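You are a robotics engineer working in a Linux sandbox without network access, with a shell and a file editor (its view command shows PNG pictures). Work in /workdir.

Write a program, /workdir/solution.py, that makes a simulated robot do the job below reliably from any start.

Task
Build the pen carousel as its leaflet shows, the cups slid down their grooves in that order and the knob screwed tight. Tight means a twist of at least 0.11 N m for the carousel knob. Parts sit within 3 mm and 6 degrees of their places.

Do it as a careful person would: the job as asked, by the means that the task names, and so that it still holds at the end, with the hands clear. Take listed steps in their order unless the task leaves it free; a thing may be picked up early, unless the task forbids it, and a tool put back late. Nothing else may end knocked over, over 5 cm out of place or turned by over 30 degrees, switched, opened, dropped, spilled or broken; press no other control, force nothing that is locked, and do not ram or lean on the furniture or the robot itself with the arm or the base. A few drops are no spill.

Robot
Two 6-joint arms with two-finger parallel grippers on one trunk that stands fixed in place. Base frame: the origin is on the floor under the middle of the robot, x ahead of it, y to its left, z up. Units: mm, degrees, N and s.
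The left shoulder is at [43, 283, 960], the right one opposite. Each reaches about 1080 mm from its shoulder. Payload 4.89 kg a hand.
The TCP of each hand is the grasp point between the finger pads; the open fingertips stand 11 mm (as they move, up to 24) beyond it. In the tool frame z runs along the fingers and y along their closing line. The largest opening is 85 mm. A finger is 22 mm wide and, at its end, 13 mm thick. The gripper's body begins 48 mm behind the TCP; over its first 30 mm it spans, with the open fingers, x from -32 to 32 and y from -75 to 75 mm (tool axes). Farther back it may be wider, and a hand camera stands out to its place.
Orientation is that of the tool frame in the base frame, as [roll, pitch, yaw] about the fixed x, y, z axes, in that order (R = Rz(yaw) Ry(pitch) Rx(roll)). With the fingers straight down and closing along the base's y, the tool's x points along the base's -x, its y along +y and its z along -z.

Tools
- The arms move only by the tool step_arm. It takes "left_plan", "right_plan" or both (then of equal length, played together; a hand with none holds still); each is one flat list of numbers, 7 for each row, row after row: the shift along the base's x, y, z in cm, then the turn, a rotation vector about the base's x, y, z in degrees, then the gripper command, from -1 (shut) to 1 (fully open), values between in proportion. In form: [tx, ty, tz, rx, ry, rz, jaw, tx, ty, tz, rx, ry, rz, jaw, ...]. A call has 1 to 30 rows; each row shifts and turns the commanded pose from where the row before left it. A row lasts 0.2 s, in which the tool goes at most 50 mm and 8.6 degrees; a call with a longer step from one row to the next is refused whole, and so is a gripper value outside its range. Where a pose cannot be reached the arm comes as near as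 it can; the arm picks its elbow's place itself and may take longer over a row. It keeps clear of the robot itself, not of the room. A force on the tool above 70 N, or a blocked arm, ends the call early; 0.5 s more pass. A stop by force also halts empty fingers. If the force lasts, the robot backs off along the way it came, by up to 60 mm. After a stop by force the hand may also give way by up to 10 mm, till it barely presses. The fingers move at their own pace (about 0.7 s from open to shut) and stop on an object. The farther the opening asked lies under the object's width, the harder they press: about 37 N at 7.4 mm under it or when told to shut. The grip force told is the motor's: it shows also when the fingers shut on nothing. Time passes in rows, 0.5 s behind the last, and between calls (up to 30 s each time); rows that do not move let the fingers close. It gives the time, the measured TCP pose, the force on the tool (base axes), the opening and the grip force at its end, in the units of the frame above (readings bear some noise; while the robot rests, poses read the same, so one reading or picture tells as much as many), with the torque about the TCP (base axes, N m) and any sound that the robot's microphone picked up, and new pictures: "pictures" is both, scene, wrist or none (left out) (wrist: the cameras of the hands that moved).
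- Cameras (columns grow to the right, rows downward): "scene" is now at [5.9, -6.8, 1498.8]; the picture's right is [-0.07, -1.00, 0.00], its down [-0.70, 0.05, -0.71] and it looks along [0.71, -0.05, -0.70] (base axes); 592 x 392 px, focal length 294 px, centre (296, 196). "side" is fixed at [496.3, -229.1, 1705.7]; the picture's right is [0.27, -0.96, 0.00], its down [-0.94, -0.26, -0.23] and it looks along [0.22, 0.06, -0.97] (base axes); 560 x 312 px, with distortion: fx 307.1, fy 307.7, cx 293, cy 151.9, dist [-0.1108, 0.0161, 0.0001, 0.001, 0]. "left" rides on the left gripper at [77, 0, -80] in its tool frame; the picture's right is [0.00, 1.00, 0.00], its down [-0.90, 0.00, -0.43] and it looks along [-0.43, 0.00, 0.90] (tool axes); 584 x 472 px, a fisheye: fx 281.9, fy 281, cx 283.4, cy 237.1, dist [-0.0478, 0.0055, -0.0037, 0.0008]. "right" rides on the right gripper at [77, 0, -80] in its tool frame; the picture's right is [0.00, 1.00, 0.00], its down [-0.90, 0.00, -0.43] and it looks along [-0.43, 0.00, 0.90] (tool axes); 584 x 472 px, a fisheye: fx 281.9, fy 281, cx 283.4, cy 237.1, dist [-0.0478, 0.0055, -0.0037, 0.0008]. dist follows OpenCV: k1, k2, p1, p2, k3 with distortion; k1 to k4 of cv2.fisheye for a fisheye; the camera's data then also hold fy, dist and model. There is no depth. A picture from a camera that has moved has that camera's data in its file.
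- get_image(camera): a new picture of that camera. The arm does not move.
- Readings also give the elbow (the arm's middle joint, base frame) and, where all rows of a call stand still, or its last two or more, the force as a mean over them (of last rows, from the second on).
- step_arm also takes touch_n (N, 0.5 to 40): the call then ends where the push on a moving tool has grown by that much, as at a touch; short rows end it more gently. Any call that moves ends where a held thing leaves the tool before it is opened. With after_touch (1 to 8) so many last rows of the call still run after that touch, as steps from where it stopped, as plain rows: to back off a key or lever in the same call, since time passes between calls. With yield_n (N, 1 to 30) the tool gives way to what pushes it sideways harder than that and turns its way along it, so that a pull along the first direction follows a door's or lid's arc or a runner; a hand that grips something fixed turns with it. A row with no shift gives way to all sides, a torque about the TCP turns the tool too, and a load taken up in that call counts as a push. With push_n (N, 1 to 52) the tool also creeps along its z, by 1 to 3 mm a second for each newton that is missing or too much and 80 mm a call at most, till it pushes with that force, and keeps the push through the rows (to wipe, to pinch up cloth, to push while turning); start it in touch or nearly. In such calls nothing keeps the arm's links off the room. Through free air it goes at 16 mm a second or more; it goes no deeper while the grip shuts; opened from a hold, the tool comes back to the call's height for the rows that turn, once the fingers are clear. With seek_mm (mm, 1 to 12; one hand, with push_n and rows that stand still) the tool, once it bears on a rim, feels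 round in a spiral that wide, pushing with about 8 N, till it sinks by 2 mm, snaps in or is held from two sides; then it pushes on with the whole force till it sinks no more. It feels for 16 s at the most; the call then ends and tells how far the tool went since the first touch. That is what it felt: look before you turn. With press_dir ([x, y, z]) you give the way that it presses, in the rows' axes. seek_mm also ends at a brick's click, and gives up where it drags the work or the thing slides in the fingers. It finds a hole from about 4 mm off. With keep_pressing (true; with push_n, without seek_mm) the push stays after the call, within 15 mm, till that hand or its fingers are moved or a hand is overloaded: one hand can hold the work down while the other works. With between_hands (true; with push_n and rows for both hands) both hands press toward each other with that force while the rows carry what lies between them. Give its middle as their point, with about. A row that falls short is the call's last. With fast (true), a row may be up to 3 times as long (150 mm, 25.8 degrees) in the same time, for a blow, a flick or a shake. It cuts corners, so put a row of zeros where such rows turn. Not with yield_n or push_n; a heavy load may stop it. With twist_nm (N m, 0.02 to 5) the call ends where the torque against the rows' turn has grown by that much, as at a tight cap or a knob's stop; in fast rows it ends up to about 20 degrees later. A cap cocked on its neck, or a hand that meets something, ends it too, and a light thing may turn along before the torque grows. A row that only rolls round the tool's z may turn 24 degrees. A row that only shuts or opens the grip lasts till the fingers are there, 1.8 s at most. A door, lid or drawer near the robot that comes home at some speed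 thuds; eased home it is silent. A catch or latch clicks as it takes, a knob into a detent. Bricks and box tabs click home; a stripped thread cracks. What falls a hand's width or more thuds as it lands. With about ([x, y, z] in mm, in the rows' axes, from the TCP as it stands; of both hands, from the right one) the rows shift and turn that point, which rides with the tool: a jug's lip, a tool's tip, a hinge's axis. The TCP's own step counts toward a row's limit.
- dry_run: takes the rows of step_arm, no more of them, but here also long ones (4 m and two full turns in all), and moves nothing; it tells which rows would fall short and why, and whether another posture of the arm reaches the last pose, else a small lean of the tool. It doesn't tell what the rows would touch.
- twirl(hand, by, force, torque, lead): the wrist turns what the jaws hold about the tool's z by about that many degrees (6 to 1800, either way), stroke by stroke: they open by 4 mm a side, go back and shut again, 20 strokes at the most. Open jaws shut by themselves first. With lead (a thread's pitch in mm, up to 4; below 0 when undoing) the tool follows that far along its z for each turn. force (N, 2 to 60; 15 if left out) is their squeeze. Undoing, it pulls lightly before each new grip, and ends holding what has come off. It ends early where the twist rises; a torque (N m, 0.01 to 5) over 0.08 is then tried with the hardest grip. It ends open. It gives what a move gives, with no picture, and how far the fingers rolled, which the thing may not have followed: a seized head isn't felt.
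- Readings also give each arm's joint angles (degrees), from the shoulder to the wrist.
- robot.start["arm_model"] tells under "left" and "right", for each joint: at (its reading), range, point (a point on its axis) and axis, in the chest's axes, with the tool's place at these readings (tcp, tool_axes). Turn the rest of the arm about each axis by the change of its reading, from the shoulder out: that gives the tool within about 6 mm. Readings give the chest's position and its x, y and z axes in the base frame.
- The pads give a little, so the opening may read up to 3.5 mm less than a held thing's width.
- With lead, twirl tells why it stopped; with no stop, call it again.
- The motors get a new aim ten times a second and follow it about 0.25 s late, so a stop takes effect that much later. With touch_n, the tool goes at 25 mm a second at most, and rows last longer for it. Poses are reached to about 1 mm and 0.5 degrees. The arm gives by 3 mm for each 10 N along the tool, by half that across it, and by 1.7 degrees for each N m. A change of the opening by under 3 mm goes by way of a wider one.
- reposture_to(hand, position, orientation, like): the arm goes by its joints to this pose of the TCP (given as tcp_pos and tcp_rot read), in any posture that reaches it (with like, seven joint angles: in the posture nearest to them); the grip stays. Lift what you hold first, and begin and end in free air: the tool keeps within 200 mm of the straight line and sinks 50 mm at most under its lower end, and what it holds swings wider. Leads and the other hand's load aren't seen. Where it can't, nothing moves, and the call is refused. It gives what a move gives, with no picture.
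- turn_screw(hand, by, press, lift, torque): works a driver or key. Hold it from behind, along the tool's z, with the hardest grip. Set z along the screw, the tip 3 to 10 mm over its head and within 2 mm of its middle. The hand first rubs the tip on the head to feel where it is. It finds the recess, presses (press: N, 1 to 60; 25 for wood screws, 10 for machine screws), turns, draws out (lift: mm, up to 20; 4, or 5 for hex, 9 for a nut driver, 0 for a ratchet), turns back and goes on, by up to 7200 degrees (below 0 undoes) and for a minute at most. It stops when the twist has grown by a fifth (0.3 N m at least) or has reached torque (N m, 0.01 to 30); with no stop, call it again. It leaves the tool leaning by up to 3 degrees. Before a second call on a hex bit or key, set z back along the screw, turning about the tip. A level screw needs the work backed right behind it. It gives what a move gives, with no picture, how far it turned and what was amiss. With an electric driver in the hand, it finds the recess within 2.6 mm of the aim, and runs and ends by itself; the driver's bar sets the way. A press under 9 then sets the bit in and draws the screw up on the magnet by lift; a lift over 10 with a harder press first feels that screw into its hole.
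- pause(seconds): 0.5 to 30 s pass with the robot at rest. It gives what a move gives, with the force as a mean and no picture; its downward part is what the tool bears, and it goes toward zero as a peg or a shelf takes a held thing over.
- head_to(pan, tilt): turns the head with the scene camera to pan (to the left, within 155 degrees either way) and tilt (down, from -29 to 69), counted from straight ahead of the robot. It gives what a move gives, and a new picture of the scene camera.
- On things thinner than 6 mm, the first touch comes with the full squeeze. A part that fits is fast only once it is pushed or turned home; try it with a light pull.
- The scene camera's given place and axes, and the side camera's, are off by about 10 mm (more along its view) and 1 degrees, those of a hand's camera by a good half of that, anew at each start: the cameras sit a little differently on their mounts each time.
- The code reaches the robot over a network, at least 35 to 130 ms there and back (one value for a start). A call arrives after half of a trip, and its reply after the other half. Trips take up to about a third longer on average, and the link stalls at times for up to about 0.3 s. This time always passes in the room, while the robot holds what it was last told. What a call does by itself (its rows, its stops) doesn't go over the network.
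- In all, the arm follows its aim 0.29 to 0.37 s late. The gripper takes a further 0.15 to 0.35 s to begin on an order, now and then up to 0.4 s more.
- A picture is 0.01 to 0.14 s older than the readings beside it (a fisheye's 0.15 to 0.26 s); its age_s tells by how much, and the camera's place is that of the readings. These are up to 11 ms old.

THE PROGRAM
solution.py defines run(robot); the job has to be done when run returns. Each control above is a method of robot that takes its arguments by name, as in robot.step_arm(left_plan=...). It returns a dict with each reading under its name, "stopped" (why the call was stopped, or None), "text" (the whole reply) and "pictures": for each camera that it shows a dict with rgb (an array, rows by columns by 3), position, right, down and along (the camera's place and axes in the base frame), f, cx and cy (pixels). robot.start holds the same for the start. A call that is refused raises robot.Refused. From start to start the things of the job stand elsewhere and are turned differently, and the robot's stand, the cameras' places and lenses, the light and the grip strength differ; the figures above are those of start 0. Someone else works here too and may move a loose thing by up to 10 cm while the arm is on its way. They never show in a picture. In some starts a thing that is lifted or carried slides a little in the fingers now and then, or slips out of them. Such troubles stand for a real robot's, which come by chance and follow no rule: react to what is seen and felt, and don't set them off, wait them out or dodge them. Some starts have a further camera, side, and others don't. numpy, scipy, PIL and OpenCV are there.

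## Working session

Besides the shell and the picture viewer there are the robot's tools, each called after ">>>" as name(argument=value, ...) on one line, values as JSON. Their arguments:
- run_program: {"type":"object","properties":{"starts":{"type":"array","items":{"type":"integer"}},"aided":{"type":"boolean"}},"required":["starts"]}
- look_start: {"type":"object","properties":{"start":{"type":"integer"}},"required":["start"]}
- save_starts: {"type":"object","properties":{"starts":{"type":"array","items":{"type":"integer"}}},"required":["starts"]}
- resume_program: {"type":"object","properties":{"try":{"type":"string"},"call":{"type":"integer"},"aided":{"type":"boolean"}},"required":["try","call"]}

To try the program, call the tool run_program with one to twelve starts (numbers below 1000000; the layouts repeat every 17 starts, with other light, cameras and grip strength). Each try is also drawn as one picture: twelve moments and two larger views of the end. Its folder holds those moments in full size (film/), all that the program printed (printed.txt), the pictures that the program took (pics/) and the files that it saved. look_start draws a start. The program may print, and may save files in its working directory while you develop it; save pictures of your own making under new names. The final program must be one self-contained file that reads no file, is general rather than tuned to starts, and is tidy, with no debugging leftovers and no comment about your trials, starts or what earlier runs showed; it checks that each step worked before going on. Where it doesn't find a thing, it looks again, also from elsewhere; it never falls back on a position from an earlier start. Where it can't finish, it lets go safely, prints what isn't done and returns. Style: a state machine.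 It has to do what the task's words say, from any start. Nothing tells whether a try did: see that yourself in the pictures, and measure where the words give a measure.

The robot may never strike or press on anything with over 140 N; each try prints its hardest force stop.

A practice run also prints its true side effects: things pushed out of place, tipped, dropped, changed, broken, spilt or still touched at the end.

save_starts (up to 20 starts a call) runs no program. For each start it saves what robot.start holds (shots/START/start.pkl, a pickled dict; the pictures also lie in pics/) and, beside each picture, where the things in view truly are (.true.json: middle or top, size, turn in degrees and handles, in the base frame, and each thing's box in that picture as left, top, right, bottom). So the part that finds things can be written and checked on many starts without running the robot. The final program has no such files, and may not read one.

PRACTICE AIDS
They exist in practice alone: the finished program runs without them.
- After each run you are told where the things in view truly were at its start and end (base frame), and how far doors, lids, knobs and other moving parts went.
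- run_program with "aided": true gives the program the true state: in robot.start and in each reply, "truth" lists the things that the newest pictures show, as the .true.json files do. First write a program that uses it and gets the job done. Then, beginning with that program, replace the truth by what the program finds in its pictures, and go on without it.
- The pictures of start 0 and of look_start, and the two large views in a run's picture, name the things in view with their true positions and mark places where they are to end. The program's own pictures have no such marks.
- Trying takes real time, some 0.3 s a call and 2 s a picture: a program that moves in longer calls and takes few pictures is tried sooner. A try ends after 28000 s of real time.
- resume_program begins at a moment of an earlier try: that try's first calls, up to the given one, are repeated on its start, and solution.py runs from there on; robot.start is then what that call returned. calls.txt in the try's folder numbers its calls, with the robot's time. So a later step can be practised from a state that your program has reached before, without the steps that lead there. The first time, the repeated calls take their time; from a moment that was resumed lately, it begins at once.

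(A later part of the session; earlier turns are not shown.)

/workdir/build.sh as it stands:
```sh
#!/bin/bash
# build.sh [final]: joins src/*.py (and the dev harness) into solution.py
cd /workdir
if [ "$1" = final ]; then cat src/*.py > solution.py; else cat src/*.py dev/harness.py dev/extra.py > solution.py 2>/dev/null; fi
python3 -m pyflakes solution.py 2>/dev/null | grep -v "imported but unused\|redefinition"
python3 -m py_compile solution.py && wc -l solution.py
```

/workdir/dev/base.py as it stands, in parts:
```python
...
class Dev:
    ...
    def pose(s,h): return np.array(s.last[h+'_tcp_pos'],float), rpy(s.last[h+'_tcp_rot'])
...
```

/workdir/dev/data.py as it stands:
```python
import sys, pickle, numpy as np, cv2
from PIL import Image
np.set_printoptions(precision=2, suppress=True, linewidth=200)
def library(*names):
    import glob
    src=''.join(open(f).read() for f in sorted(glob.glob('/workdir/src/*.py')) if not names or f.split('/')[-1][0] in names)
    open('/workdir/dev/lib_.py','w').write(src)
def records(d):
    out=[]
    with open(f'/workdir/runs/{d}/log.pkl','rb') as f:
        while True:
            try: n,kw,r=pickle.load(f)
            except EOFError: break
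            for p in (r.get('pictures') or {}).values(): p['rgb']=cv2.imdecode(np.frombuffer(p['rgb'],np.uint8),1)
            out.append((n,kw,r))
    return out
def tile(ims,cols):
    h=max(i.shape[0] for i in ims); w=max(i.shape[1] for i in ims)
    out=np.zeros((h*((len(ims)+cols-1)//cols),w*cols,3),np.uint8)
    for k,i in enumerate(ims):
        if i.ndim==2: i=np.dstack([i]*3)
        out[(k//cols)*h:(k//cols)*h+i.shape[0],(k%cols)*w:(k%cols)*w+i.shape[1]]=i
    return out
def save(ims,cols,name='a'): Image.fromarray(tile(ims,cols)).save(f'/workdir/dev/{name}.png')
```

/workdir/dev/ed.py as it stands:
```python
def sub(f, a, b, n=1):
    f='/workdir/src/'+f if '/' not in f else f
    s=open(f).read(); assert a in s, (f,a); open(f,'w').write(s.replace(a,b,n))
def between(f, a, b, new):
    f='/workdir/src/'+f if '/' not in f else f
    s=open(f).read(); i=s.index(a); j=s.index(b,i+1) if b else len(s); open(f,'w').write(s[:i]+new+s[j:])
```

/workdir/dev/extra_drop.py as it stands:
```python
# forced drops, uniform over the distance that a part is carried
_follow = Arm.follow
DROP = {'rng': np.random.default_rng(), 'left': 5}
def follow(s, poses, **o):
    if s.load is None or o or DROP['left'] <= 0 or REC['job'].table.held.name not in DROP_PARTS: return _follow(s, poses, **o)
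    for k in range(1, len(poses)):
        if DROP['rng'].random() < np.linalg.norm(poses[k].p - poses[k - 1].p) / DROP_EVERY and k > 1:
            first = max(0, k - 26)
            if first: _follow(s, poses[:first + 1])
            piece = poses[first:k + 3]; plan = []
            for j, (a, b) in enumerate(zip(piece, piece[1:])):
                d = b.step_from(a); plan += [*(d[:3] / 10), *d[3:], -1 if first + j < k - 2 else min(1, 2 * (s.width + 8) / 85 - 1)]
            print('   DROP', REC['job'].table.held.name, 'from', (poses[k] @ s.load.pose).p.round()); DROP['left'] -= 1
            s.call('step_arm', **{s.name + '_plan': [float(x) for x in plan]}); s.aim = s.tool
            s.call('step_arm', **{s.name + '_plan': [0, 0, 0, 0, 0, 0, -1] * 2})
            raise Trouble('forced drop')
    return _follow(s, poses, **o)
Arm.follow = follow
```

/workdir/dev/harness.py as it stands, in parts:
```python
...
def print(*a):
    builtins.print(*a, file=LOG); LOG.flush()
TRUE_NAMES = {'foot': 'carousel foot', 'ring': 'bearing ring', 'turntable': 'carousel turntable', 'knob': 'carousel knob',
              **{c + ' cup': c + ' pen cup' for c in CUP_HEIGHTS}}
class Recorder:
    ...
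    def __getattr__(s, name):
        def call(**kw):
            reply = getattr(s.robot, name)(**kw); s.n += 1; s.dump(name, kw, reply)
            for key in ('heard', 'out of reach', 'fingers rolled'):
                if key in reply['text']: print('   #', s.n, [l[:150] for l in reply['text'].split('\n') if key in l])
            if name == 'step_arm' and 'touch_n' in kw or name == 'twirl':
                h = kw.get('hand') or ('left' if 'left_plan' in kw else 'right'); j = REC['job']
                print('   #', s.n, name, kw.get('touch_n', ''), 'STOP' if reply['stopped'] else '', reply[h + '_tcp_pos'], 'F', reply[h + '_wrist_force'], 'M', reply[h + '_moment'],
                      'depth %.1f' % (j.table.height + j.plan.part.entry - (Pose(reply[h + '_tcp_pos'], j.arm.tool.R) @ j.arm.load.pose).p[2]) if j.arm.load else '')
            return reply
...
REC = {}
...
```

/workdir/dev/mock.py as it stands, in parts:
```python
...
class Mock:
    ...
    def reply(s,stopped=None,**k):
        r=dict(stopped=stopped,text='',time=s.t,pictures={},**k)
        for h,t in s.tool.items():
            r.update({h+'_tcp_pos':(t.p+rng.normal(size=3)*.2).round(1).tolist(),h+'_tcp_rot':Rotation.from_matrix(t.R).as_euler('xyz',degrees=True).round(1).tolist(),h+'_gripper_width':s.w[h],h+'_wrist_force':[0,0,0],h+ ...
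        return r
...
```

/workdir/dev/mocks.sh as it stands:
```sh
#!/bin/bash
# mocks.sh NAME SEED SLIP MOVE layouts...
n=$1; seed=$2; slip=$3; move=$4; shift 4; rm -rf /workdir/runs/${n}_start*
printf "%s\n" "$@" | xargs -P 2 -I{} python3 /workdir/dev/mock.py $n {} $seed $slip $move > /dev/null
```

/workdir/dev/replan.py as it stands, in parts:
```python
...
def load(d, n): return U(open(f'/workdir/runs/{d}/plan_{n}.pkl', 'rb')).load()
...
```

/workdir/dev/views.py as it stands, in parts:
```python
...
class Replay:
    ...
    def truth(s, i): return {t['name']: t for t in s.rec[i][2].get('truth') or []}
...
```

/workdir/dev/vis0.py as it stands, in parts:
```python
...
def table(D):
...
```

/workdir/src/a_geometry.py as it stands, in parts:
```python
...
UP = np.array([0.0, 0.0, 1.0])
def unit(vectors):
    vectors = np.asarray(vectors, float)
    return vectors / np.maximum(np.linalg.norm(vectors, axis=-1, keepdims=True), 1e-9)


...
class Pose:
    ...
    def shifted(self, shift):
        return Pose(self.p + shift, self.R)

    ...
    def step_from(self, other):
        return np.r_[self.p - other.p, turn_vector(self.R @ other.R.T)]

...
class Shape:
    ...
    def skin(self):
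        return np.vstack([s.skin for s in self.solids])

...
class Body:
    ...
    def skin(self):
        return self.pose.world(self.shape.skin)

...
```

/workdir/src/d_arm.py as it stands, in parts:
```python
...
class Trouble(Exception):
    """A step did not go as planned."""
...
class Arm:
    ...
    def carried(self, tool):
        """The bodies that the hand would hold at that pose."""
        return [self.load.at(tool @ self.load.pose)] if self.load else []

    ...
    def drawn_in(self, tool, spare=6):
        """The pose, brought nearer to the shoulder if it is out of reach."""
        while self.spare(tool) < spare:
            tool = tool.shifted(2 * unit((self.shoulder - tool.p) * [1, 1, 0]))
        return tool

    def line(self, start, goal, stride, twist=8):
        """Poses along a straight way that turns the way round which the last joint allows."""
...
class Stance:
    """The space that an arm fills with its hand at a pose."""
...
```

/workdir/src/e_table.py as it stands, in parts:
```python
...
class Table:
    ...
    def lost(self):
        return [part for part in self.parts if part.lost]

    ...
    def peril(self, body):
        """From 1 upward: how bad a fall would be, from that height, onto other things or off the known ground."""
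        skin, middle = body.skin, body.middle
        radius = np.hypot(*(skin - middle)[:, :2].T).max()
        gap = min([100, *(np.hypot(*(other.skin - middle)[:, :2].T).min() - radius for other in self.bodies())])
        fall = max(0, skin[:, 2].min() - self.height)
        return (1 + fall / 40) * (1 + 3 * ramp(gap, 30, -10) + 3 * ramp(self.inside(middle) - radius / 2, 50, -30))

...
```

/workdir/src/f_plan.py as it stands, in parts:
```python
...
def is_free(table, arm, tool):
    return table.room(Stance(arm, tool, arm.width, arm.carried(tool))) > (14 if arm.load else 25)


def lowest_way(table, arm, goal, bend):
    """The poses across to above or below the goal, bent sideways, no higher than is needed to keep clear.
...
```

```bash
cd /workdir && time timeout 570 dev/mocks.sh m1 1 0 0.3 3 6; python3 dev/judge.py m1 | cut -c1-150 | head -50
```

```text
== m1_start20 END t=678 calls  RESULT ok
   0 MOCK moved foot [ 655. -103.  730.]
   0 plan right knob mounts=False cost 34 lean 0->0 roll 117->127 from [850. -27. 729.] to [ 648. -200.  729.] cpu 7.5
   72 vantage load at [731. -15. 901.] goal [730. -60. 745.] from [650.  62. 729.]
   72 The carousel is not where it was.
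   77 plan right ring mounts=False cost 8 lean 0->0 roll 99->101 from [730. -15. 901.] to [804. -20. 729.] cpu 0.3
   87 plan right yellow cup mounts=False cost 19 lean 0->0 roll -105->15 from [ 736. -198.  729.] to [ 795. -223.  729.] cpu 0.5
   106 plan right knob mounts=False cost 25 lean 0->0 roll -83->-84 from [ 647. -199.  729.] to [648.  64. 729.] cpu 1.6
   135 vantage load at [745. -11. 899.] goal [ 656. -102.  745.] from [804. -20. 729.]
   161 vantage load at [791. -12. 900.] goal [ 655. -102.  753.] from [794. 136. 729.]
   178 MOCK moved red cup [ 684. -360.  730.]
   178 The red cup is not where it was.
   212 vantage load at [672. -36. 833.] goal [668. -53. 758.] from [ 685. -360.  729.]
   236 vantage load at [589. -85. 833.] goal [606. -89. 758.] from [ 795. -224.  729.]
   259 vantage load at [ 683. -169.  833.] goal [ 643. -152.  758.] from [ 851. -153.  729.]
   281 vantage load at [ 721. -120.  833.] goal [ 705. -115.  758.] from [ 646. -299.  729.]
   305 vantage load at [655. -59. 901.] goal [ 655. -103.  867.] from [650.  63. 729.]
   probes ring:7.7 turn:7.5 red:7.6 yell:7.3 teal:8.0 blue:6.6 knob:4.0 examine 5
== m1_start23 END t=664 calls  RESULT ok
   0 plan right yellow cup mounts=False cost 36 lean 0->0 roll -96->73 from [ 709. -117.  730.] to [ 843. -321.  730.] cpu 1.9
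   62 plan right foot mounts=False cost 21 lean 0->0 roll -42->-43 from [ 842. -115.  730.] to [ 816. -104.  730.] cpu 0.6
   92 vantage load at [816. -59. 900.] goal [ 815. -104.  745.] from [726.  42. 730.]
   106 plan left turntable mounts=True cost 70 lean 12->12 roll 4->-3 from [918.  68. 730.] to [ 816. -104.  754.] cpu 1.3
   108 MOCK moved turntable [939. 116. 730.]
   108 The turntable is not where it was.
   115 plan left turntable mounts=True cost 67 lean 12->12 roll -10->-3 from [939. 116. 730.] to [ 816. -104.  754.] cpu 0.5
   125 vantage load at [906.  32. 759.] goal [ 816. -104.  754.] from [939. 116. 729.]
   142 plan right red cup mounts=False cost 26 lean 0->0 roll 50->-77 from [ 789. -372.  730.] to [ 795. -380.  730.] cpu 2.1
   172 vantage load at [ 882. -167.  833.] goal [ 865. -117.  759.] from [ 795. -380.  730.]
   196 vantage load at [833. -37. 834.] goal [829. -54. 759.] from [ 843. -321.  730.]
   223 vantage load at [ 839. -176.  835.] goal [767. -91. 759.] from [ 892. -257.  730.]
   239 MOCK moved blue cup [ 752. -230.  730.]
   239 The blue cup is not where it was.
   261 vantage load at [ 797. -171.  834.] goal [ 802. -153.  759.] from [ 752. -229.  730.]
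   285 vantage load at [815. -59. 902.] goal [ 815. -104.  868.] from [797. 117. 730.]
   probes ring:7.9 turn:7.3 red:7.5 yell:6.7 teal:7.2 blue:6.9 knob:0.0,-0.3,3.0 examine 3
real	2m20.571s
user	4m4.430s
sys	0m10.634s
```

```bash
cd /workdir && PYTHONPATH=dev python3 - <<'E'
from ed import *
f='f_plan.py'
between(f,'def lowest_way','def viewpoints','''def lowest_way(table, arm, goal, bend):
    """The legs of a way up, across and on to the goal, bent sideways and no higher than is needed to keep
    clear, also of what is lost. A load stays low for as long as it can. None if there is no such way."""
    def lifted(tool, height):
        return arm.drawn_in(Pose([*tool.p[:2], height], tool.R), 3)

    start, stride = arm.aim, 22 if arm.load else 40
    aside = bend * np.cross(UP, unit((goal.p - start.p) * [1, 1, 0]))
    track = arm.line(start, Pose([*goal.p[:2], start.p[2]], goal.R), stride)
    track = [tool.shifted(np.sin(angle) * aside) for tool, angle in zip(track, np.linspace(0, np.pi, len(track)))]
    hang = max(tool.p[2] - Stance(arm, tool, arm.width, arm.carried(tool)).bottom for tool in (start, goal))
    unknown = [table.height + np.ptp(part.plain.skin[:, 2]) + hang + 30 for part in table.lost]
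    height, heights = max([start.p[2], 0 if arm.load else goal.p[2], *unknown]), []
    for tool in track:
        while not is_free(table, arm, lifted(tool, height)):
            height += 12
            if height > table.height + 450:
                return None
        heights.append(height)
    climb = np.argmax(np.arange(len(track)) * (height - np.array(heights))) if arm.load else 0
    low = [lifted(tool, heights[climb]) for tool in track[:climb + 1]] if climb else [start]
    high = [lifted(tool, height) for tool in track[climb:]]
    legs = [arm.line(start, low[0], stride), low, arm.line(low[-1], high[0], stride), high, arm.line(high[-1], goal, stride)]
    return [[arm.drawn_in(tool, 3) for tool in leg] for leg in legs if np.linalg.norm(leg[-1].step_from(leg[0])) > 0.5]


def risk(table, arm, leg):
    """The length of a leg, weighted by how bad a fall of the load would be."""
    return sum(np.linalg.norm(b.step_from(a)) * table.peril(load) for a, b in zip(leg, leg[1:]) for load in arm.carried(b))


def route(table, arm, goal):
    """The legs of the safest way to the goal."""
    span = np.hypot(*(goal.p - arm.aim.p)[:2])
    bends = span * np.array([0, 0.2, -0.2, 0.4, -0.4]) if arm.load and span > 80 else [0]
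    ways = [way for bend in bends if (way := lowest_way(table, arm, goal, bend)) is not None]
    if not ways:
        raise Trouble("there is no free way")
    return min(ways, key=lambda way: sum(risk(table, arm, leg) for leg in way))


''')
E
./build.sh; time FAST=1 timeout 570 dev/mocks.sh f1 2 0.15 0.3 8 9 10 11 12 13 14 15; python3 dev/judge.py f1 | cut -c1-150 | grep -v "MOCK slide\|vantage\|moved\|not where\|left the tool" | head -70
```

```text
1931 solution.py
== f1_start42 END t=577 calls  RESULT ok
   0 plan right foot mounts=False cost 21 lean 0->0 roll -16->-17 from [ 839. -121.  730.] to [ 816. -104.  730.] cpu 1.1
== f1_start43 END t=614 calls  RESULT ok
   109 MOCK red cup fell 105 to [ 778. -243.  730.] tilt 0
   198 plan right blue cup mounts=False cost 27 lean 0->0 roll 98->165 from [ 777. -289.  730.] to [ 777. -307.  730.] cpu 1.3
== f1_start44 END t=637 calls  RESULT ok
   0 plan right foot mounts=False cost 21 lean 0->0 roll -107->-108 from [ 845. -143.  730.] to [ 828. -140.  730.] cpu 1.0
   72 MOCK ring fell 20 to [672.  -7. 730.] tilt 0
   247 MOCK knob fell 20 to [775.  92. 746.] tilt 90
   251 plan right knob mounts=False cost 144 lean 45->45 roll -36->-56 from [775.  92. 746.] to [720. 100. 730.] cpu 5.8
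== f1_start45 END t=732 calls  RESULT ok
   59 MOCK ring fell 80 to [ 779. -210.  730.] tilt 0
   108 MOCK turntable fell 20 to [802.  67. 730.] tilt 0
   202 MOCK teal cup fell 20 to [ 863. -181.  730.] tilt 0
   243 MOCK blue cup fell 20 to [ 633. -254.  730.] tilt 0
   256 MOCK blue cup fell 104 to [ 580. -157.  755.] tilt 90
   262 plan right foot mounts=False cost 23 lean 0->0 roll 89->87 from [662. -70. 730.] to [708. -32. 730.] cpu 11.0
   281 plan right blue cup mounts=False cost 115 lean 45->45 roll -111->152 from [ 580. -157.  755.] to [ 573. -151.  730.] cpu 3.4
== f1_start46 END t=578 calls  RESULT ok
   59 MOCK ring fell 32 to [ 931. -147.  730.] tilt 0
== f1_start47 END t=633 calls  RESULT ok
   169 MOCK teal cup fell 20 to [ 835. -231.  755.] tilt 90
   173 plan right teal cup mounts=False cost 20 lean 0->0 roll -132->-4 from [ 835. -231.  755.] to [ 914. -224.  755.] cpu 4.6
== f1_start48 END t=575 calls  RESULT ok
   85 MOCK turntable fell 152 to [796.  90. 730.] tilt 0
== f1_start49
   0 plan right teal cup mounts=False cost 13 lean 0->0 roll 25->-23 from [ 783. -184.  730.] to [819.  40. 730.] cpu 0.7
   63 plan right foot mounts=False cost 47 lean 12->12 roll -114->-110 from [889. -59. 730.] to [ 828. -140.  730.] cpu 1.3
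   147 plan right red cup mounts=False cost 68 lean 12->12 roll -151->31 from [ 989. -199.  730.] to [ 830. -299.  730.] cpu 2.4
   177 MOCK red cup fell 20 to [ 781. -278.  755.] tilt 90
   180 plan right red cup mounts=False cost 64 lean 12->12 roll -17->150 from [ 781. -278.  755.] to [890. 151. 755.] cpu 6.3
   201 plan right red cup mounts=False cost 132 lean 45->45 roll -27->-146 from [890. 151. 755.] to [ 866. -311.  730.] cpu 2.6
   214 MOCK red cup fell 57 to [933. -73. 830.] tilt 180
   219 plan right foot mounts=False cost 23 lean 0->0 roll 97->98 from [ 828. -140.  730.] to [ 780. -152.  730.] cpu 32.6
   241 choose: there is no way to handle the red cup
real	9m30.010s
user	4m42.510s
sys	0m3.072s
```

```bash
cd /workdir && PYTHONPATH=dev python3 - <<'E'
from ed import *
sub('/workdir/dev/extra_drop.py',"/ DROP_EVERY and k > 1:","/ DROP_EVERY and (poses[k] @ s.load.pose).p[2] > DROP_OVER:")
sub('/workdir/dev/extra_drop.py',"DROP['left'] -= 1","DROP['left'] -= 1; REC['watch'] = REC['job'].table.held.name")
sub('/workdir/dev/harness.py',"""            for key in ('heard',""","""            if s.t > 1700: raise SystemError('too long')
            if 'left the tool' in (reply.get('stopped') or ''): REC['watch'] = REC['job'].table.held and REC['job'].table.held.name
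            if name == 'get_image' and REC.get('watch'):
                t = s.truth.get(TRUE_NAMES[REC['watch']])
                if t and t['n'] == s.n: print('   LANDED', REC.pop('watch'), t['centre'], 'tilt', t['tilt'], 'from axis %.0f' % np.hypot(*(t['centre'] - REC['job'].table.base.body.pose.p)[:2]), 'call', s.n)
            for key in ('heard',""")
E
cat dev/extra_drop.py > dev/extra.py; echo "DROP_EVERY = 330; DROP_OVER = 790; DROP_PARTS = set(TRUE_NAMES) - {'foot'}; DROP['left'] = 4" >> dev/extra.py; ./build.sh; cat dev/extra.py | sed -n 4,16p; timeout 500 dev/mocks.sh m1 1 0 0 1; python3 dev/judge.py m1 | cut -c1-150 | head -30
```

```text
1955 solution.py
def follow(s, poses, **o):
    if s.load is None or o or DROP['left'] <= 0 or REC['job'].table.held.name not in DROP_PARTS: return _follow(s, poses, **o)
    for k in range(1, len(poses)):
        if DROP['rng'].random() < np.linalg.norm(poses[k].p - poses[k - 1].p) / DROP_EVERY and (poses[k] @ s.load.pose).p[2] > DROP_OVER:
            first = max(0, k - 26)
            if first: _follow(s, poses[:first + 1])
            piece = poses[first:k + 3]; plan = []
            for j, (a, b) in enumerate(zip(piece, piece[1:])):
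                d = b.step_from(a); plan += [*(d[:3] / 10), *d[3:], -1 if first + j < k - 2 else min(1, 2 * (s.width + 8) / 85 - 1)]
            print('   DROP', REC['job'].table.held.name, 'from', (poses[k] @ s.load.pose).p.round()); DROP['left'] -= 1; REC['watch'] = REC['job'].table.held.name
            s.call('step_arm', **{s.name + '_plan': [float(x) for x in plan]}); s.aim = s.tool
            s.call('step_arm', **{s.name + '_plan': [0, 0, 0, 0, 0, 0, -1] * 2})
            raise Trouble('forced drop')
== m1_start18 END t=656 calls  RESULT ok
   52 DROP ring from [654. -46. 804.]
   52 MOCK ring fell 32 to [648. -39. 730.] tilt 0
   52 carry: forced drop
   58 LANDED ring [648.  -38.8 734.4] tilt 0 from axis 106 call 60
   58 seated ring False [0.86 0.96] [-0.14 -0.12 -8.6   0.09 -0.1  -0.  ]
   67 DROP ring from [670. -34. 837.]
   67 MOCK ring fell 70 to [662. -17. 730.] tilt 0
   67 carry: forced drop
   73 LANDED ring [661.6 -17.2 734.4] tilt 0 from axis 92 call 75
   73 seated ring False [0.87 0.95] [-0.14 -0.08 -8.82  0.09 -0.13 -0.  ]
   82 DROP ring from [661. -17. 809.]
   82 MOCK ring fell 44 to [663.  -4. 730.] tilt 0
   82 carry: forced drop
   86 LANDED ring [663.2  -4.4 734.4] tilt 0 from axis 93 call 88
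   95 vantage load at [708. -27. 900.] goal [753. -27. 745.] from [663.  -4. 729.]
   123 DROP turntable from [803.  82. 843.]
   123 MOCK turntable fell 73 to [858. 109. 730.] tilt 0
   123 carry: forced drop
   129 LANDED turntable [857.6 108.8 786. ] tilt 0 from axis 171 call 131
   129 seated turntable False [0.86 0.87] [ 0.21  0.4   5.75 -0.11 -0.03 -1.2 ]
   138 vantage load at [843. 108. 900.] goal [753. -26. 754.] from [858. 109. 729.]
   173 vantage load at [770.  40. 833.] goal [766.  23. 758.] from [ 660. -268.  729.]
   202 vantage load at [687. -10. 833.] goal [704. -14. 758.] from [ 638. -176.  729.]
   232 vantage load at [871. -94. 834.] goal [741. -76. 758.] from [ 801. -165.  730.]
   261 vantage load at [ 729. -179.  833.] goal [802. -39. 759.] from [ 889. -335.  730.]
   286 vantage load at [753.  17. 901.] goal [753. -27. 867.] from [695. 158. 729.]
   probes ring:7.7 turn:7.6 red:7.9 yell:7.3 teal:6.8 blue:7.9 knob:3.1 examine 5
```

```bash
cd /workdir && sed -i "s/and (poses\[k\] @ s.load.pose).p\[2\] > DROP_OVER:/and drop_here((poses[k] @ s.load.pose).p):/" dev/extra_drop.py && cat dev/extra_drop.py > dev/extra.py; cat >> dev/extra.py <<'E'
DROP_EVERY = 200; DROP_PARTS = set(TRUE_NAMES) - {'foot'}; DROP['left'] = 4; DROP['done'] = []
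def drop_here(p):
    t = REC['job'].table; name = t.held.name
    ok = p[2] > 815 and np.hypot(*(p - t.base.body.pose.p)[:2]) < 100 and name not in DROP['done'] and (name != 'ring' or DROP['ring'])
    if ok: DROP['done'].append(name)
    return ok
DROP['ring'] = DROP['rng'].random() < 0.4
E
./build.sh
```

```text
1961 solution.py
```

>>> run_program(starts=[1,3,6,8,10,12,14,16], aided=true)

```text
start 1: the program ran to its end; ended at 845 s after 375 calls; force stops 0; side effects: none; picture: runs/022_start1/film.png
truly, at the start (base frame, mm): carousel foot middle [753.0, -27.0, 805.0], turned -94.0 degrees; bearing ring middle [617.0, -29.0, 734.0], turned 50.0 degrees; carousel turntable middle [833.0, 172.0, 786.0], turned -89.0 degrees; red pen cup middle [661.0, -270.0, 780.0], turned 118.0 degrees; yellow pen cup middle [639.0, -179.0, 774.0], turned 109.0 degrees; teal pen cup middle [804.0, -166.0, 768.0], turned 174.0 degrees; blue pen cup middle [892.0, -335.0, 762.0], turned -179.0 degrees; carousel knob middle [695.0, 158.0, 743.0], turned -102.0 degrees; teal washi tape roll middle [670.0, 300.0, 742.0], turned -90.0 degrees; yellow washi tape roll middle [780.0, 305.0, 737.0], turned -90.0 degrees; tape stand middle [710.0, 430.0, 761.0], turned -90.0 degrees; pink washi tape roll middle [860.0, 390.0, 737.0], turned -90.0 degrees
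truly, at the end (base frame, mm): carousel foot middle [753.0, -26.0, 805.0], turned -94.0 degrees; bearing ring middle [754.0, -27.0, 750.0], turned 79.0 degrees; carousel turntable middle [753.0, -26.0, 811.0], turned -104.0 degrees; red pen cup middle [765.0, 21.0, 810.0], turned 76.0 degrees; yellow pen cup middle [705.0, -15.0, 804.0], turned 167.0 degrees; teal pen cup middle [741.0, -72.0, 798.0], turned -104.0 degrees; blue pen cup middle [800.0, -38.0, 792.0], turned -16.0 degrees; carousel knob middle [753.0, -26.0, 881.0], turned -116.0 degrees; tape spindle middle [730.0, 570.0, 783.0], turned -90.0 degrees; tape stand middle [710.0, 430.0, 761.0], turned -90.0 degrees; teal washi tape roll middle [670.0, 300.0, 742.0], turned -90.0 degrees
built 7 t 845.0

start 3: the program ran to its end; ended at 462 s after 205 calls; force stops 0; side effects: pc table was dropped, not set down; pc ring was dropped, not set down; picture: runs/022_start3/film.png
truly, at the start (base frame, mm): carousel foot middle [730.0, -60.0, 805.0], turned -90.0 degrees; bearing ring middle [650.0, 62.0, 734.0], turned -102.0 degrees; carousel turntable middle [794.0, 136.0, 786.0], turned -87.0 degrees; red pen cup middle [745.0, -305.0, 780.0], turned 29.0 degrees; yellow pen cup middle [736.0, -195.0, 774.0], turned -98.0 degrees; teal pen cup middle [848.0, -152.0, 768.0], turned -10.0 degrees; blue pen cup middle [647.0, -297.0, 762.0], turned -112.0 degrees; carousel knob middle [850.0, -27.0, 743.0], turned -13.0 degrees; teal washi tape roll middle [670.0, 300.0, 742.0], turned -90.0 degrees; yellow washi tape roll middle [780.0, 305.0, 737.0], turned -90.0 degrees; tape stand middle [710.0, 430.0, 761.0], turned -90.0 degrees
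truly, at the end (base frame, mm): carousel foot middle [730.0, -60.0, 805.0], turned -90.0 degrees; bearing ring middle [730.0, -60.0, 750.0], turned -62.0 degrees; carousel turntable middle [757.0, 30.0, 829.0], turned -106.0 degrees; red pen cup middle [745.0, -305.0, 780.0], turned 29.0 degrees; yellow pen cup middle [736.0, -195.0, 774.0], turned -98.0 degrees; teal pen cup middle [848.0, -152.0, 768.0], turned -10.0 degrees; blue pen cup middle [647.0, -297.0, 762.0], turned -112.0 degrees; carousel knob middle [648.0, -201.0, 743.0], turned -13.0 degrees; tape spindle middle [730.0, 570.0, 783.0], turned -90.0 degrees; tape stand middle [710.0, 430.0, 761.0], turned -90.0 degrees; teal washi tape roll middle [670.0, 300.0, 742.0], turned -90.0 degrees
built 1 t 462.3

start 6: the program ran to its end; ended at 1228 s after 497 calls; force stops 0; side effects: none; picture: runs/022_start6/film.png
truly, at the start (base frame, mm): carousel foot middle [842.0, -115.0, 805.0], turned -90.0 degrees; bearing ring middle [726.0, 42.0, 734.0], turned 86.0 degrees; carousel turntable middle [918.0, 68.0, 786.0], turned -85.0 degrees; red pen cup middle [791.0, -375.0, 780.0], turned 133.0 degrees; yellow pen cup middle [712.0, -117.0, 774.0], turned -172.0 degrees; teal pen cup middle [895.0, -256.0, 768.0], turned -159.0 degrees; blue pen cup middle [800.0, -254.0, 762.0], turned -111.0 degrees; carousel knob middle [797.0, 118.0, 743.0], turned 96.0 degrees; teal washi tape roll middle [770.0, 250.0, 742.0], turned -90.0 degrees
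truly, at the end (base frame, mm): carousel foot middle [828.0, -141.0, 805.0], turned -91.0 degrees; bearing ring middle [829.0, -141.0, 750.0], turned 75.0 degrees; carousel turntable middle [829.0, -140.0, 811.0], turned -73.0 degrees; red pen cup middle [815.0, -93.0, 810.0], turned 106.0 degrees; yellow pen cup middle [782.0, -154.0, 804.0], turned -163.0 degrees; teal pen cup middle [843.0, -186.0, 798.0], turned -73.0 degrees; blue pen cup middle [876.0, -127.0, 792.0], turned 15.0 degrees; carousel knob middle [816.0, -90.0, 777.0], turned 149.0 degrees
built 6 t 1228.2

start 8: the program ran to its end; ended at 571 s after 256 calls; force stops 0; side effects: none; picture: runs/022_start8/film.png
truly, at the start (base frame, mm): carousel foot middle [839.0, -121.0, 805.0], turned 56.0 degrees; bearing ring middle [636.0, -55.0, 734.0], turned 85.0 degrees; carousel turntable middle [841.0, 130.0, 786.0], turned -180.0 degrees; red pen cup middle [800.0, -279.0, 780.0], turned -41.0 degrees; yellow pen cup middle [664.0, -208.0, 774.0], turned -49.0 degrees; teal pen cup middle [900.0, -453.0, 768.0], turned 68.0 degrees; blue pen cup middle [744.0, -417.0, 762.0], turned -102.0 degrees; carousel knob middle [625.0, 52.0, 743.0], turned 110.0 degrees; teal washi tape roll middle [670.0, 250.0, 742.0], turned -90.0 degrees; yellow washi tape roll middle [780.0, 255.0, 737.0], turned -90.0 degrees; tape stand middle [710.0, 380.0, 761.0], turned -90.0 degrees; pink washi tape roll middle [860.0, 340.0, 737.0], turned -90.0 degrees; tape spindle middle [730.0, 520.0, 783.0], turned -90.0 degrees; blue washi tape roll middle [860.0, 425.0, 740.0], turned -90.0 degrees
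truly, at the end (base frame, mm): carousel foot middle [828.0, -127.0, 805.0], turned 56.0 degrees; bearing ring middle [827.0, -127.0, 750.0], turned 89.0 degrees; carousel turntable middle [804.0, -40.0, 830.0], turned 19.0 degrees; red pen cup middle [800.0, -279.0, 780.0], turned -41.0 degrees; yellow pen cup middle [664.0, -208.0, 774.0], turned -49.0 degrees; teal pen cup middle [900.0, -453.0, 768.0], turned 68.0 degrees; blue pen cup middle [744.0, -417.0, 762.0], turned -102.0 degrees; carousel knob middle [625.0, 52.0, 743.0], turned 110.0 degrees; tape spindle middle [730.0, 520.0, 783.0], turned -90.0 degrees; tape stand middle [710.0, 380.0, 761.0], turned -90.0 degrees
built 1 t 571.2

start 10: the program ran to its end; ended at 757 s after 357 calls; force stops 0; side effects: none; picture: runs/022_start10/film.png
truly, at the start (base frame, mm): carousel foot middle [845.0, -143.0, 805.0], turned -67.0 degrees; bearing ring middle [637.0, 21.0, 734.0], turned 153.0 degrees; carousel turntable middle [782.0, 84.0, 786.0], turned -74.0 degrees; red pen cup middle [837.0, -307.0, 780.0], turned -60.0 degrees; yellow pen cup middle [627.0, 129.0, 774.0], turned 10.0 degrees; teal pen cup middle [674.0, -198.0, 768.0], turned 72.0 degrees; blue pen cup middle [691.0, -302.0, 762.0], turned 156.0 degrees; carousel knob middle [640.0, 223.0, 743.0], turned -158.0 degrees; teal washi tape roll middle [670.0, 300.0, 742.0], turned -90.0 degrees; yellow washi tape roll middle [780.0, 305.0, 737.0], turned -90.0 degrees; tape stand middle [710.0, 430.0, 761.0], turned -90.0 degrees
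truly, at the end (base frame, mm): carousel foot middle [829.0, -140.0, 805.0], turned -83.0 degrees; bearing ring middle [829.0, -140.0, 750.0], turned 134.0 degrees; carousel turntable middle [829.0, -140.0, 811.0], turned -105.0 degrees; red pen cup middle [816.0, -187.0, 810.0], turned -105.0 degrees; yellow pen cup middle [876.0, -153.0, 804.0], turned -15.0 degrees; teal pen cup middle [841.0, -94.0, 798.0], turned 75.0 degrees; blue pen cup middle [781.0, -127.0, 792.0], turned 165.0 degrees; carousel knob middle [829.0, -140.0, 881.0], turned -97.0 degrees; tape spindle middle [730.0, 570.0, 783.0], turned -90.0 degrees; tape stand middle [710.0, 430.0, 761.0], turned -90.0 degrees; teal washi tape roll middle [670.0, 300.0, 742.0], turned -90.0 degrees
built 7 t 756.5

start 12: the program ran to its end; ended at 1280 s after 609 calls; force stops 0; side effects: none; picture: runs/022_start12/film.png
truly, at the start (base frame, mm): carousel foot middle [730.0, -60.0, 805.0], turned -90.0 degrees; bearing ring middle [906.0, -113.0, 734.0], turned -145.0 degrees; carousel turntable middle [841.0, 122.0, 786.0], turned -91.0 degrees; red pen cup middle [652.0, -367.0, 780.0], turned 61.0 degrees; yellow pen cup middle [660.0, -226.0, 774.0], turned -62.0 degrees; teal pen cup middle [855.0, -203.0, 768.0], turned -77.0 degrees; blue pen cup middle [737.0, -398.0, 762.0], turned 9.0 degrees; carousel knob middle [625.0, 6.0, 743.0], turned 180.0 degrees; teal washi tape roll middle [670.0, 300.0, 742.0], turned -90.0 degrees; yellow washi tape roll middle [780.0, 305.0, 737.0], turned -90.0 degrees; tape stand middle [710.0, 430.0, 761.0], turned -90.0 degrees
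truly, at the end (base frame, mm): carousel foot middle [733.0, 3.0, 805.0], turned -106.0 degrees; bearing ring middle [733.0, 3.0, 750.0], turned -137.0 degrees; carousel turntable middle [733.0, 3.0, 811.0], turned -120.0 degrees; red pen cup middle [757.0, 45.0, 810.0], turned 60.0 degrees; yellow pen cup middle [691.0, 28.0, 804.0], turned 150.0 degrees; teal pen cup middle [708.0, -39.0, 798.0], turned -121.0 degrees; blue pen cup middle [775.0, -21.0, 792.0], turned -31.0 degrees; carousel knob middle [733.0, 3.0, 881.0], turned -81.0 degrees; tape spindle middle [730.0, 570.0, 783.0], turned -90.0 degrees; tape stand middle [710.0, 430.0, 761.0], turned -90.0 degrees; teal washi tape roll middle [670.0, 300.0, 742.0], turned -90.0 degrees
built 7 t 1280.2

start 14: the program ran to its end; ended at 1062 s after 505 calls; force stops 0; side effects: none; picture: runs/022_start14/film.png
truly, at the start (base frame, mm): carousel foot middle [743.0, -62.0, 805.0], turned 2.0 degrees; bearing ring middle [665.0, 204.0, 734.0], turned -91.0 degrees; carousel turntable middle [815.0, 135.0, 786.0], turned -70.0 degrees; red pen cup middle [895.0, -30.0, 780.0], turned 17.0 degrees; yellow pen cup middle [737.0, -224.0, 774.0], turned 43.0 degrees; teal pen cup middle [878.0, -159.0, 768.0], turned -161.0 degrees; blue pen cup middle [721.0, -306.0, 762.0], turned -7.0 degrees; carousel knob middle [603.0, 41.0, 743.0], turned 115.0 degrees; teal washi tape roll middle [670.0, 300.0, 742.0], turned -90.0 degrees; yellow washi tape roll middle [780.0, 305.0, 737.0], turned -90.0 degrees; tape stand middle [710.0, 430.0, 761.0], turned -90.0 degrees
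truly, at the end (base frame, mm): carousel foot middle [743.0, -63.0, 805.0], turned -12.0 degrees; bearing ring middle [743.0, -63.0, 750.0], turned 61.0 degrees; carousel turntable middle [743.0, -63.0, 811.0], turned -102.0 degrees; red pen cup middle [754.0, -15.0, 810.0], turned 77.0 degrees; yellow pen cup middle [696.0, -53.0, 804.0], turned 168.0 degrees; teal pen cup middle [733.0, -110.0, 798.0], turned -102.0 degrees; blue pen cup middle [790.0, -73.0, 792.0], turned -12.0 degrees; carousel knob middle [743.0, -63.0, 881.0], turned 177.0 degrees; tape spindle middle [730.0, 570.0, 783.0], turned -90.0 degrees; tape stand middle [710.0, 430.0, 761.0], turned -90.0 degrees; teal washi tape roll middle [670.0, 300.0, 742.0], turned -90.0 degrees
built 7 t 1061.3

start 16: the program ran to its end; ended at 437 s after 216 calls; force stops 0; side effects: none; picture: runs/022_start16/film.png
truly, at the start (base frame, mm): carousel foot middle [749.0, -197.0, 805.0], turned -95.0 degrees; bearing ring middle [922.0, -201.0, 734.0], turned 134.0 degrees; carousel turntable middle [846.0, 67.0, 786.0], turned 3.0 degrees; red pen cup middle [781.0, -416.0, 780.0], turned 122.0 degrees; yellow pen cup middle [912.0, -308.0, 774.0], turned -6.0 degrees; teal pen cup middle [670.0, 2.0, 768.0], turned 81.0 degrees; blue pen cup middle [692.0, -325.0, 762.0], turned -59.0 degrees; carousel knob middle [695.0, 115.0, 743.0], turned 147.0 degrees; teal washi tape roll middle [720.0, 200.0, 742.0], turned -90.0 degrees; tape stand middle [760.0, 330.0, 761.0], turned -90.0 degrees; yellow washi tape roll middle [830.0, 205.0, 737.0], turned -90.0 degrees
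truly, at the end (base frame, mm): carousel foot middle [719.0, -283.0, 805.0], turned -95.0 degrees; bearing ring middle [719.0, -283.0, 750.0], turned 132.0 degrees; carousel turntable middle [826.0, -70.0, 770.0], turned -59.0 degrees; red pen cup middle [781.0, -416.0, 780.0], turned 122.0 degrees; yellow pen cup middle [912.0, -308.0, 774.0], turned -6.0 degrees; teal pen cup middle [670.0, 2.0, 768.0], turned 81.0 degrees; blue pen cup middle [912.0, -200.0, 762.0], turned 0.0 degrees; carousel knob middle [695.0, 115.0, 743.0], turned 147.0 degrees; tape spindle middle [780.0, 470.0, 783.0], turned -90.0 degrees
built 1 t 437.2
```

```bash
cd /workdir; python3 dev/judge.py 022 | grep -v "vantage\|forced drop\|thud\|seated" | cut -c1-140 | head -120
```

```text
== 022_start1 END t=845 calls 
   118 DROP red cup from [822. -48. 863.]
   124 LANDED red cup [821.0, -52.0, 810.0] tilt 0 from axis 73 call 126
   130 plan right red cup mounts=True cost 50 lean 12->13 roll 69->54 from [822. -48. 757.] to [767.  23. 759.] cpu 0.3
   215 DROP teal cup from [780. -92. 839.]
   221 LANDED teal cup [792.0, -85.0, 798.0] tilt 0 from axis 70 call 223
   231 plan right teal cup mounts=True cost 23 lean 0->2 roll -121->-122 from [790. -89. 758.] to [739. -76. 760.] cpu 0.1
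   281 carry: stopped in row 3 (right hand): the held thing left the tool; the commanded pose is now the measured one
   286 LANDED blue cup [727.0, -180.0, 762.0] tilt 0 from axis 157 call 288
   324 take: the fingers did not close on the knob
   probes ring:7.2 turn:6.3 red:5.9 yell:5.8 teal: teal:5.0 blue:5.0 knob:5.6 examine 11
== 022_start3 END t=462 calls 
   0 plan right knob mounts=False cost 33 lean 0->0 roll 117->127 from [850. -27. 730.] to [ 648. -200.  730.] cpu 7.8
   77 DROP ring from [730. -15. 901.]
   85 LANDED ring [731.0, -14.0, 750.0] tilt 0 from axis 46 call 87
   85 plan right ring mounts=True cost 46 lean 12->12 roll 22->52 from [731. -14. 746.] to [730. -60. 746.] cpu 0.9
   131 DROP turntable from [748. -24. 901.]
   135 LANDED turntable [757.0, 30.0, 829.0] tilt 60 from axis 94 call 137
   135 choose: there is no way to handle the turntable
   155 choose: there is no way to handle the turntable
   201 Not done: the turntable is not in its place.
   probes ring:7.4 turn: examine 0
== 022_start6 END t=1228 calls
   0 plan right foot mounts=False cost 21 lean 0->0 roll 2->3 from [ 842. -115.  730.] to [ 828. -140.  730.] cpu 1.2
   89 plan right turntable mounts=True cost 89 lean 22->22 roll 13->35 from [918.  68. 730.] to [ 828. -141.  755.] cpu 0.8
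   138 DROP red cup from [ 734. -132.  834.]
   145 LANDED red cup [720.0, -237.0, 758.0] tilt 90 from axis 145 call 147
   163 plan right red cup mounts=False cost 56 lean 12->12 roll 92->-21 from [ 710. -187.  763.] to [794.  28. 762.] cpu 5.5
   189 plan left red cup mounts=False cost 109 lean 45->46 roll 20->118 from [798.  29. 763.] to [743.  31. 730.] cpu 4.5
   327 DROP blue cup from [ 875. -209.  859.]
   332 LANDED blue cup [1025.0, -246.0, 759.0] tilt 90 from axis 223 call 334
   350 plan right blue cup mounts=False cost 62 lean 20->20 roll 79->15 from [1029. -213.  765.] to [ 989. -284.  767.] cpu 4.5
   429 DROP knob from [ 828. -141.  902.]
   433 LANDED knob [816.0, -90.0, 777.0] tilt 180 from axis 52 call 435
   433 choose: there is no way to handle the knob
   493 Not done: the knob is not in its place.
   probes ring:7.5 turn:8.0 red:6.5 yell:6.9 teal:6.4 blue:4.8 knob: examine 13
== 022_start8 END t=571 calls 
   0 plan right foot mounts=False cost 21 lean 0->0 roll -87->-87 from [ 839. -121.  730.] to [ 828. -128.  730.] cpu 1.4
   94 plan right turntable mounts=True cost 81 lean 22->22 roll -130->87 from [842. 130. 730.] to [ 827. -127.  754.] cpu 1.5
   114 DROP turntable from [ 816. -109.  901.]
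   118 LANDED turntable [804.0, -40.0, 830.0] tilt 64 from axis 89 call 120
   181 choose: there is no way to handle the turntable
   252 Not done: the turntable is not in its place.
   probes ring:7.7 turn: examine 0
== 022_start10 END t=756 calls 
   0 plan right foot mounts=False cost 21 lean 0->0 roll -41->-41 from [ 845. -143.  730.] to [ 828. -140.  730.] cpu 1.1
   248 DROP blue cup from [ 770. -141.  827.]
   254 LANDED blue cup [767.0, -141.0, 792.0] tilt 0 from axis 61 call 256
   260 plan right blue cup mounts=True cost 36 lean 1->1 roll -9->-10 from [ 765. -142.  759.] to [ 777. -141.  759.] cpu 0.2
   272 carry: the blue cup does not sit in the fingers as it did
   277 plan right blue cup mounts=False cost 1 lean 0->1 roll -18->-22 from [849.  -6. 816.] to [813.  40. 730.] cpu 0.4
   probes ring:7.8 turn:7.0 red:6.7 yell:6.6 teal:7.1 blue: blue:6.0 knob:3.3 examine 3
== 022_start12 END t=1280 calls
   44 The ring is not where it was.
   49 plan right ring mounts=True cost 49 lean 12->12 roll -31->-20 from [920. -60. 729.] to [730. -60. 745.] cpu 0.9
   63 carry: stopped in row 4 (right hand): the held thing left the tool; the commanded pose is now the measured one
   68 LANDED ring [875.0, -62.0, 734.0] tilt 0 from axis 145 call 70
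   149 carry: stopped in row 4 (right hand): the held thing left the tool; the commanded pose is now the measured one
   152 LANDED red cup [653.0, -367.0, 780.0] tilt 0 from axis 317 call 154
   170 DROP red cup from [798. -64. 833.]
   177 LANDED red cup [799.0, -72.0, 810.0] tilt 0 from axis 70 call 179
   183 plan right red cup mounts=True cost 44 lean 12->13 roll 53->49 from [799. -69. 759.] to [743. -11. 759.] cpu 0.4
   290 DROP blue cup from [ 806. -102.  833.]
   297 LANDED blue cup [884.0, -175.0, 758.0] tilt 90 from axis 193 call 299
   311 plan right blue cup mounts=False cost 135 lean 33->56 roll -60->-13 from [ 871. -145.  754.] to [ 843. -261.  729.] cpu 2.2
   363 plan right knob mounts=False cost 66 lean 12->12 roll 152->103 from [625.   6. 729.] to [708. 100. 729.] cpu 9.4
   397 DROP knob from [742.  28. 882.]
   404 LANDED knob [951.0, 6.0, 743.0] tilt 180 from axis 231 call 406
   404 plan left knob mounts=False cost 84 lean 23->11 roll 2->-6 from [952.   7. 728.] to [780. 100. 729.] cpu 3.2
   438 carry: the knob does not sit in the fingers as it did
   445 plan left knob mounts=False cost 5 lean 0->0 roll 86->83 from [729. -60. 901.] to [ 648. -200.  729.] cpu 0.6
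   447 set_down: something is in the way on the table
   450 plan left knob mounts=False cost 56 lean 35->49 roll 70->-115 from [ 659. -190.  736.] to [ 696. -224.  729.] cpu 0.5
   459 plan right foot mounts=False cost 23 lean 0->0 roll 12->8 from [730. -61. 731.] to [732.   4. 729.] cpu 36.1
   536 plan right knob mounts=False cost 157 lean 45->46 roll 167->114 from [ 687. -149.  745.] to [ 648. -152.  729.] cpu 3.6
   558 plan right knob mounts=True cost 25 lean 2->0 roll -27->-112 from [ 649. -151.  735.] to [732.   3. 868.] cpu 0.9
   probes ring:8.2 turn:6.5 red:6.8 yell:7.1 teal:6.0 blue:5.8 knob:2.5 examine 11
== 022_start14 END t=1061 calls
   54 DROP ring from [723.  -1. 834.]
   61 LANDED ring [699.0, 23.0, 734.0] tilt 0 from axis 96 call 63
   123 plan right red cup mounts=True cost 43 lean 12->12 roll 1->-18 from [898. -29. 730.] to [794. -62. 759.] cpu 0.1
   136 DROP red cup from [829. -56. 833.]
   142 LANDED red cup [901.0, -56.0, 758.0] tilt 90 from axis 158 call 144
   161 plan right red cup mounts=False cost 65 lean 12->12 roll -7->149 from [850. -63. 756.] to [746. 124. 755.] cpu 5.9
   281 DROP teal cup from [ 818. -105.  834.]
   285 LANDED teal cup [895.0, -154.0, 758.0] tilt 90 from axis 177 call 287
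   291 plan right teal cup mounts=False cost 27 lean 1->1 roll 156->-9 from [ 859. -144.  756.] to [ 938. -152.  756.] cpu 4.5
   373 DROP blue cup from [ 821. -113.  834.]
   380 LANDED blue cup [874.0, -127.0, 758.0] tilt 90 from axis 147 call 382
   390 plan right blue cup mounts=False cost 26 lean 1->1 roll 156->-4 from [ 841. -119.  754.] to [ 860. -224.  756.] cpu 4.8
   probes ring:7.6 turn:8.0 red:6.3 yell:6.6 teal: teal:6.1 blue:6.4 knob:2.8 examine 11
== 022_start16 END t=437 calls 
   44 The ring is not where it was.
   49 plan right ring mounts=True cost 49 lean 12->12 roll 4->8 from [ 952. -115.  730.] to [ 749. -198.  746.] cpu 0.7
   83 plan right turntable mounts=True cost 56 lean 12->12 roll 41->55 from [847.  67. 730.] to [ 749. -197.  755.] cpu 3.0
   104 DROP turntable from [ 748. -197.  902.]
   108 LANDED turntable [799.0, -59.0, 775.0] tilt 131 from axis 147 call 110
   108 plan right blue cup mounts=False cost 14 lean 0->0 roll -55->-6 from [ 693. -327.  730.] to [ 915. -200.  730.] cpu 4.8
   132 plan right foot mounts=False cost 22 lean 0->0 roll -68->-61 from [ 749. -198.  730.] to [ 720. -284.  730.] cpu 6.0
   154 choose: there is no way to handle the turntable
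   212 Not done: the turntable is not in its place.
   probes ring:7.2 turn: examine 0
```

```bash
cd /workdir/dev && cat > pics.py <<'E'
"""pics.py COLS RUN:i ...: pictures of several runs -> a.png"""
from data import *
ims=[]; cache={}
for a in sys.argv[2:]:
    d,i=a.split(':'); rec=cache.setdefault(d,None) or records(d); cache[d]=rec; i=int(i)
    while not rec[i][2].get('pictures'): i+=1
    ims.append(list(rec[i][2]['pictures'].values())[0]['rgb'][::-1,::-1])
save(ims,int(sys.argv[1]))
E
python3 pics.py 3 022_start3:137 022_start8:120 022_start16:110 022_start3:165 022_start8:135 022_start16:160; grep -h "locate turntable" ../runs/022_start{3,8,16}/trace.txt | cut -c1-150
```

```text
   locate turntable True [793.94 135.84 730.  ] tilt 0 ERR [-0.  -0.2  0. ] yaw -0.0 tilt 0.0/0 
   locate turntable False
   locate turntable False
   locate turntable False
   locate turntable True [746.05 -10.36 806.06] tilt 122 ERR [-25.  -85.7 -52.6] yaw -1.2 tilt 122.0/60 
   locate turntable True [841.76 130.38 730.1 ] tilt 0 ERR [0.8 0.3 0.1] yaw 0.2 tilt 0.0/0 
   locate turntable False
   locate turntable False
   locate turntable False
   locate turntable False
   locate turntable False
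   locate turntable True [815.71 -81.54 810.65] tilt 117 ERR [ 22.8 -90.3 -44.6] yaw -20.2 tilt 116.8/64 
   locate turntable False
   locate turntable False
   locate turntable False
   locate turntable True [846.62  67.39 730.17] tilt 0 ERR [0.6 0.4 0.2] yaw -0.1 tilt 0.0/0 
   locate turntable True [779.95 -99.46 814.73] tilt 132 ERR [-2.3 -2.4  2.2] yaw 38.5 tilt 132.1/131 
   locate turntable True [ 820.98 -119.66  806.7 ] tilt 125 ERR [-2.3 -3.6  4.9] yaw -31.1 tilt 124.6/124 
```

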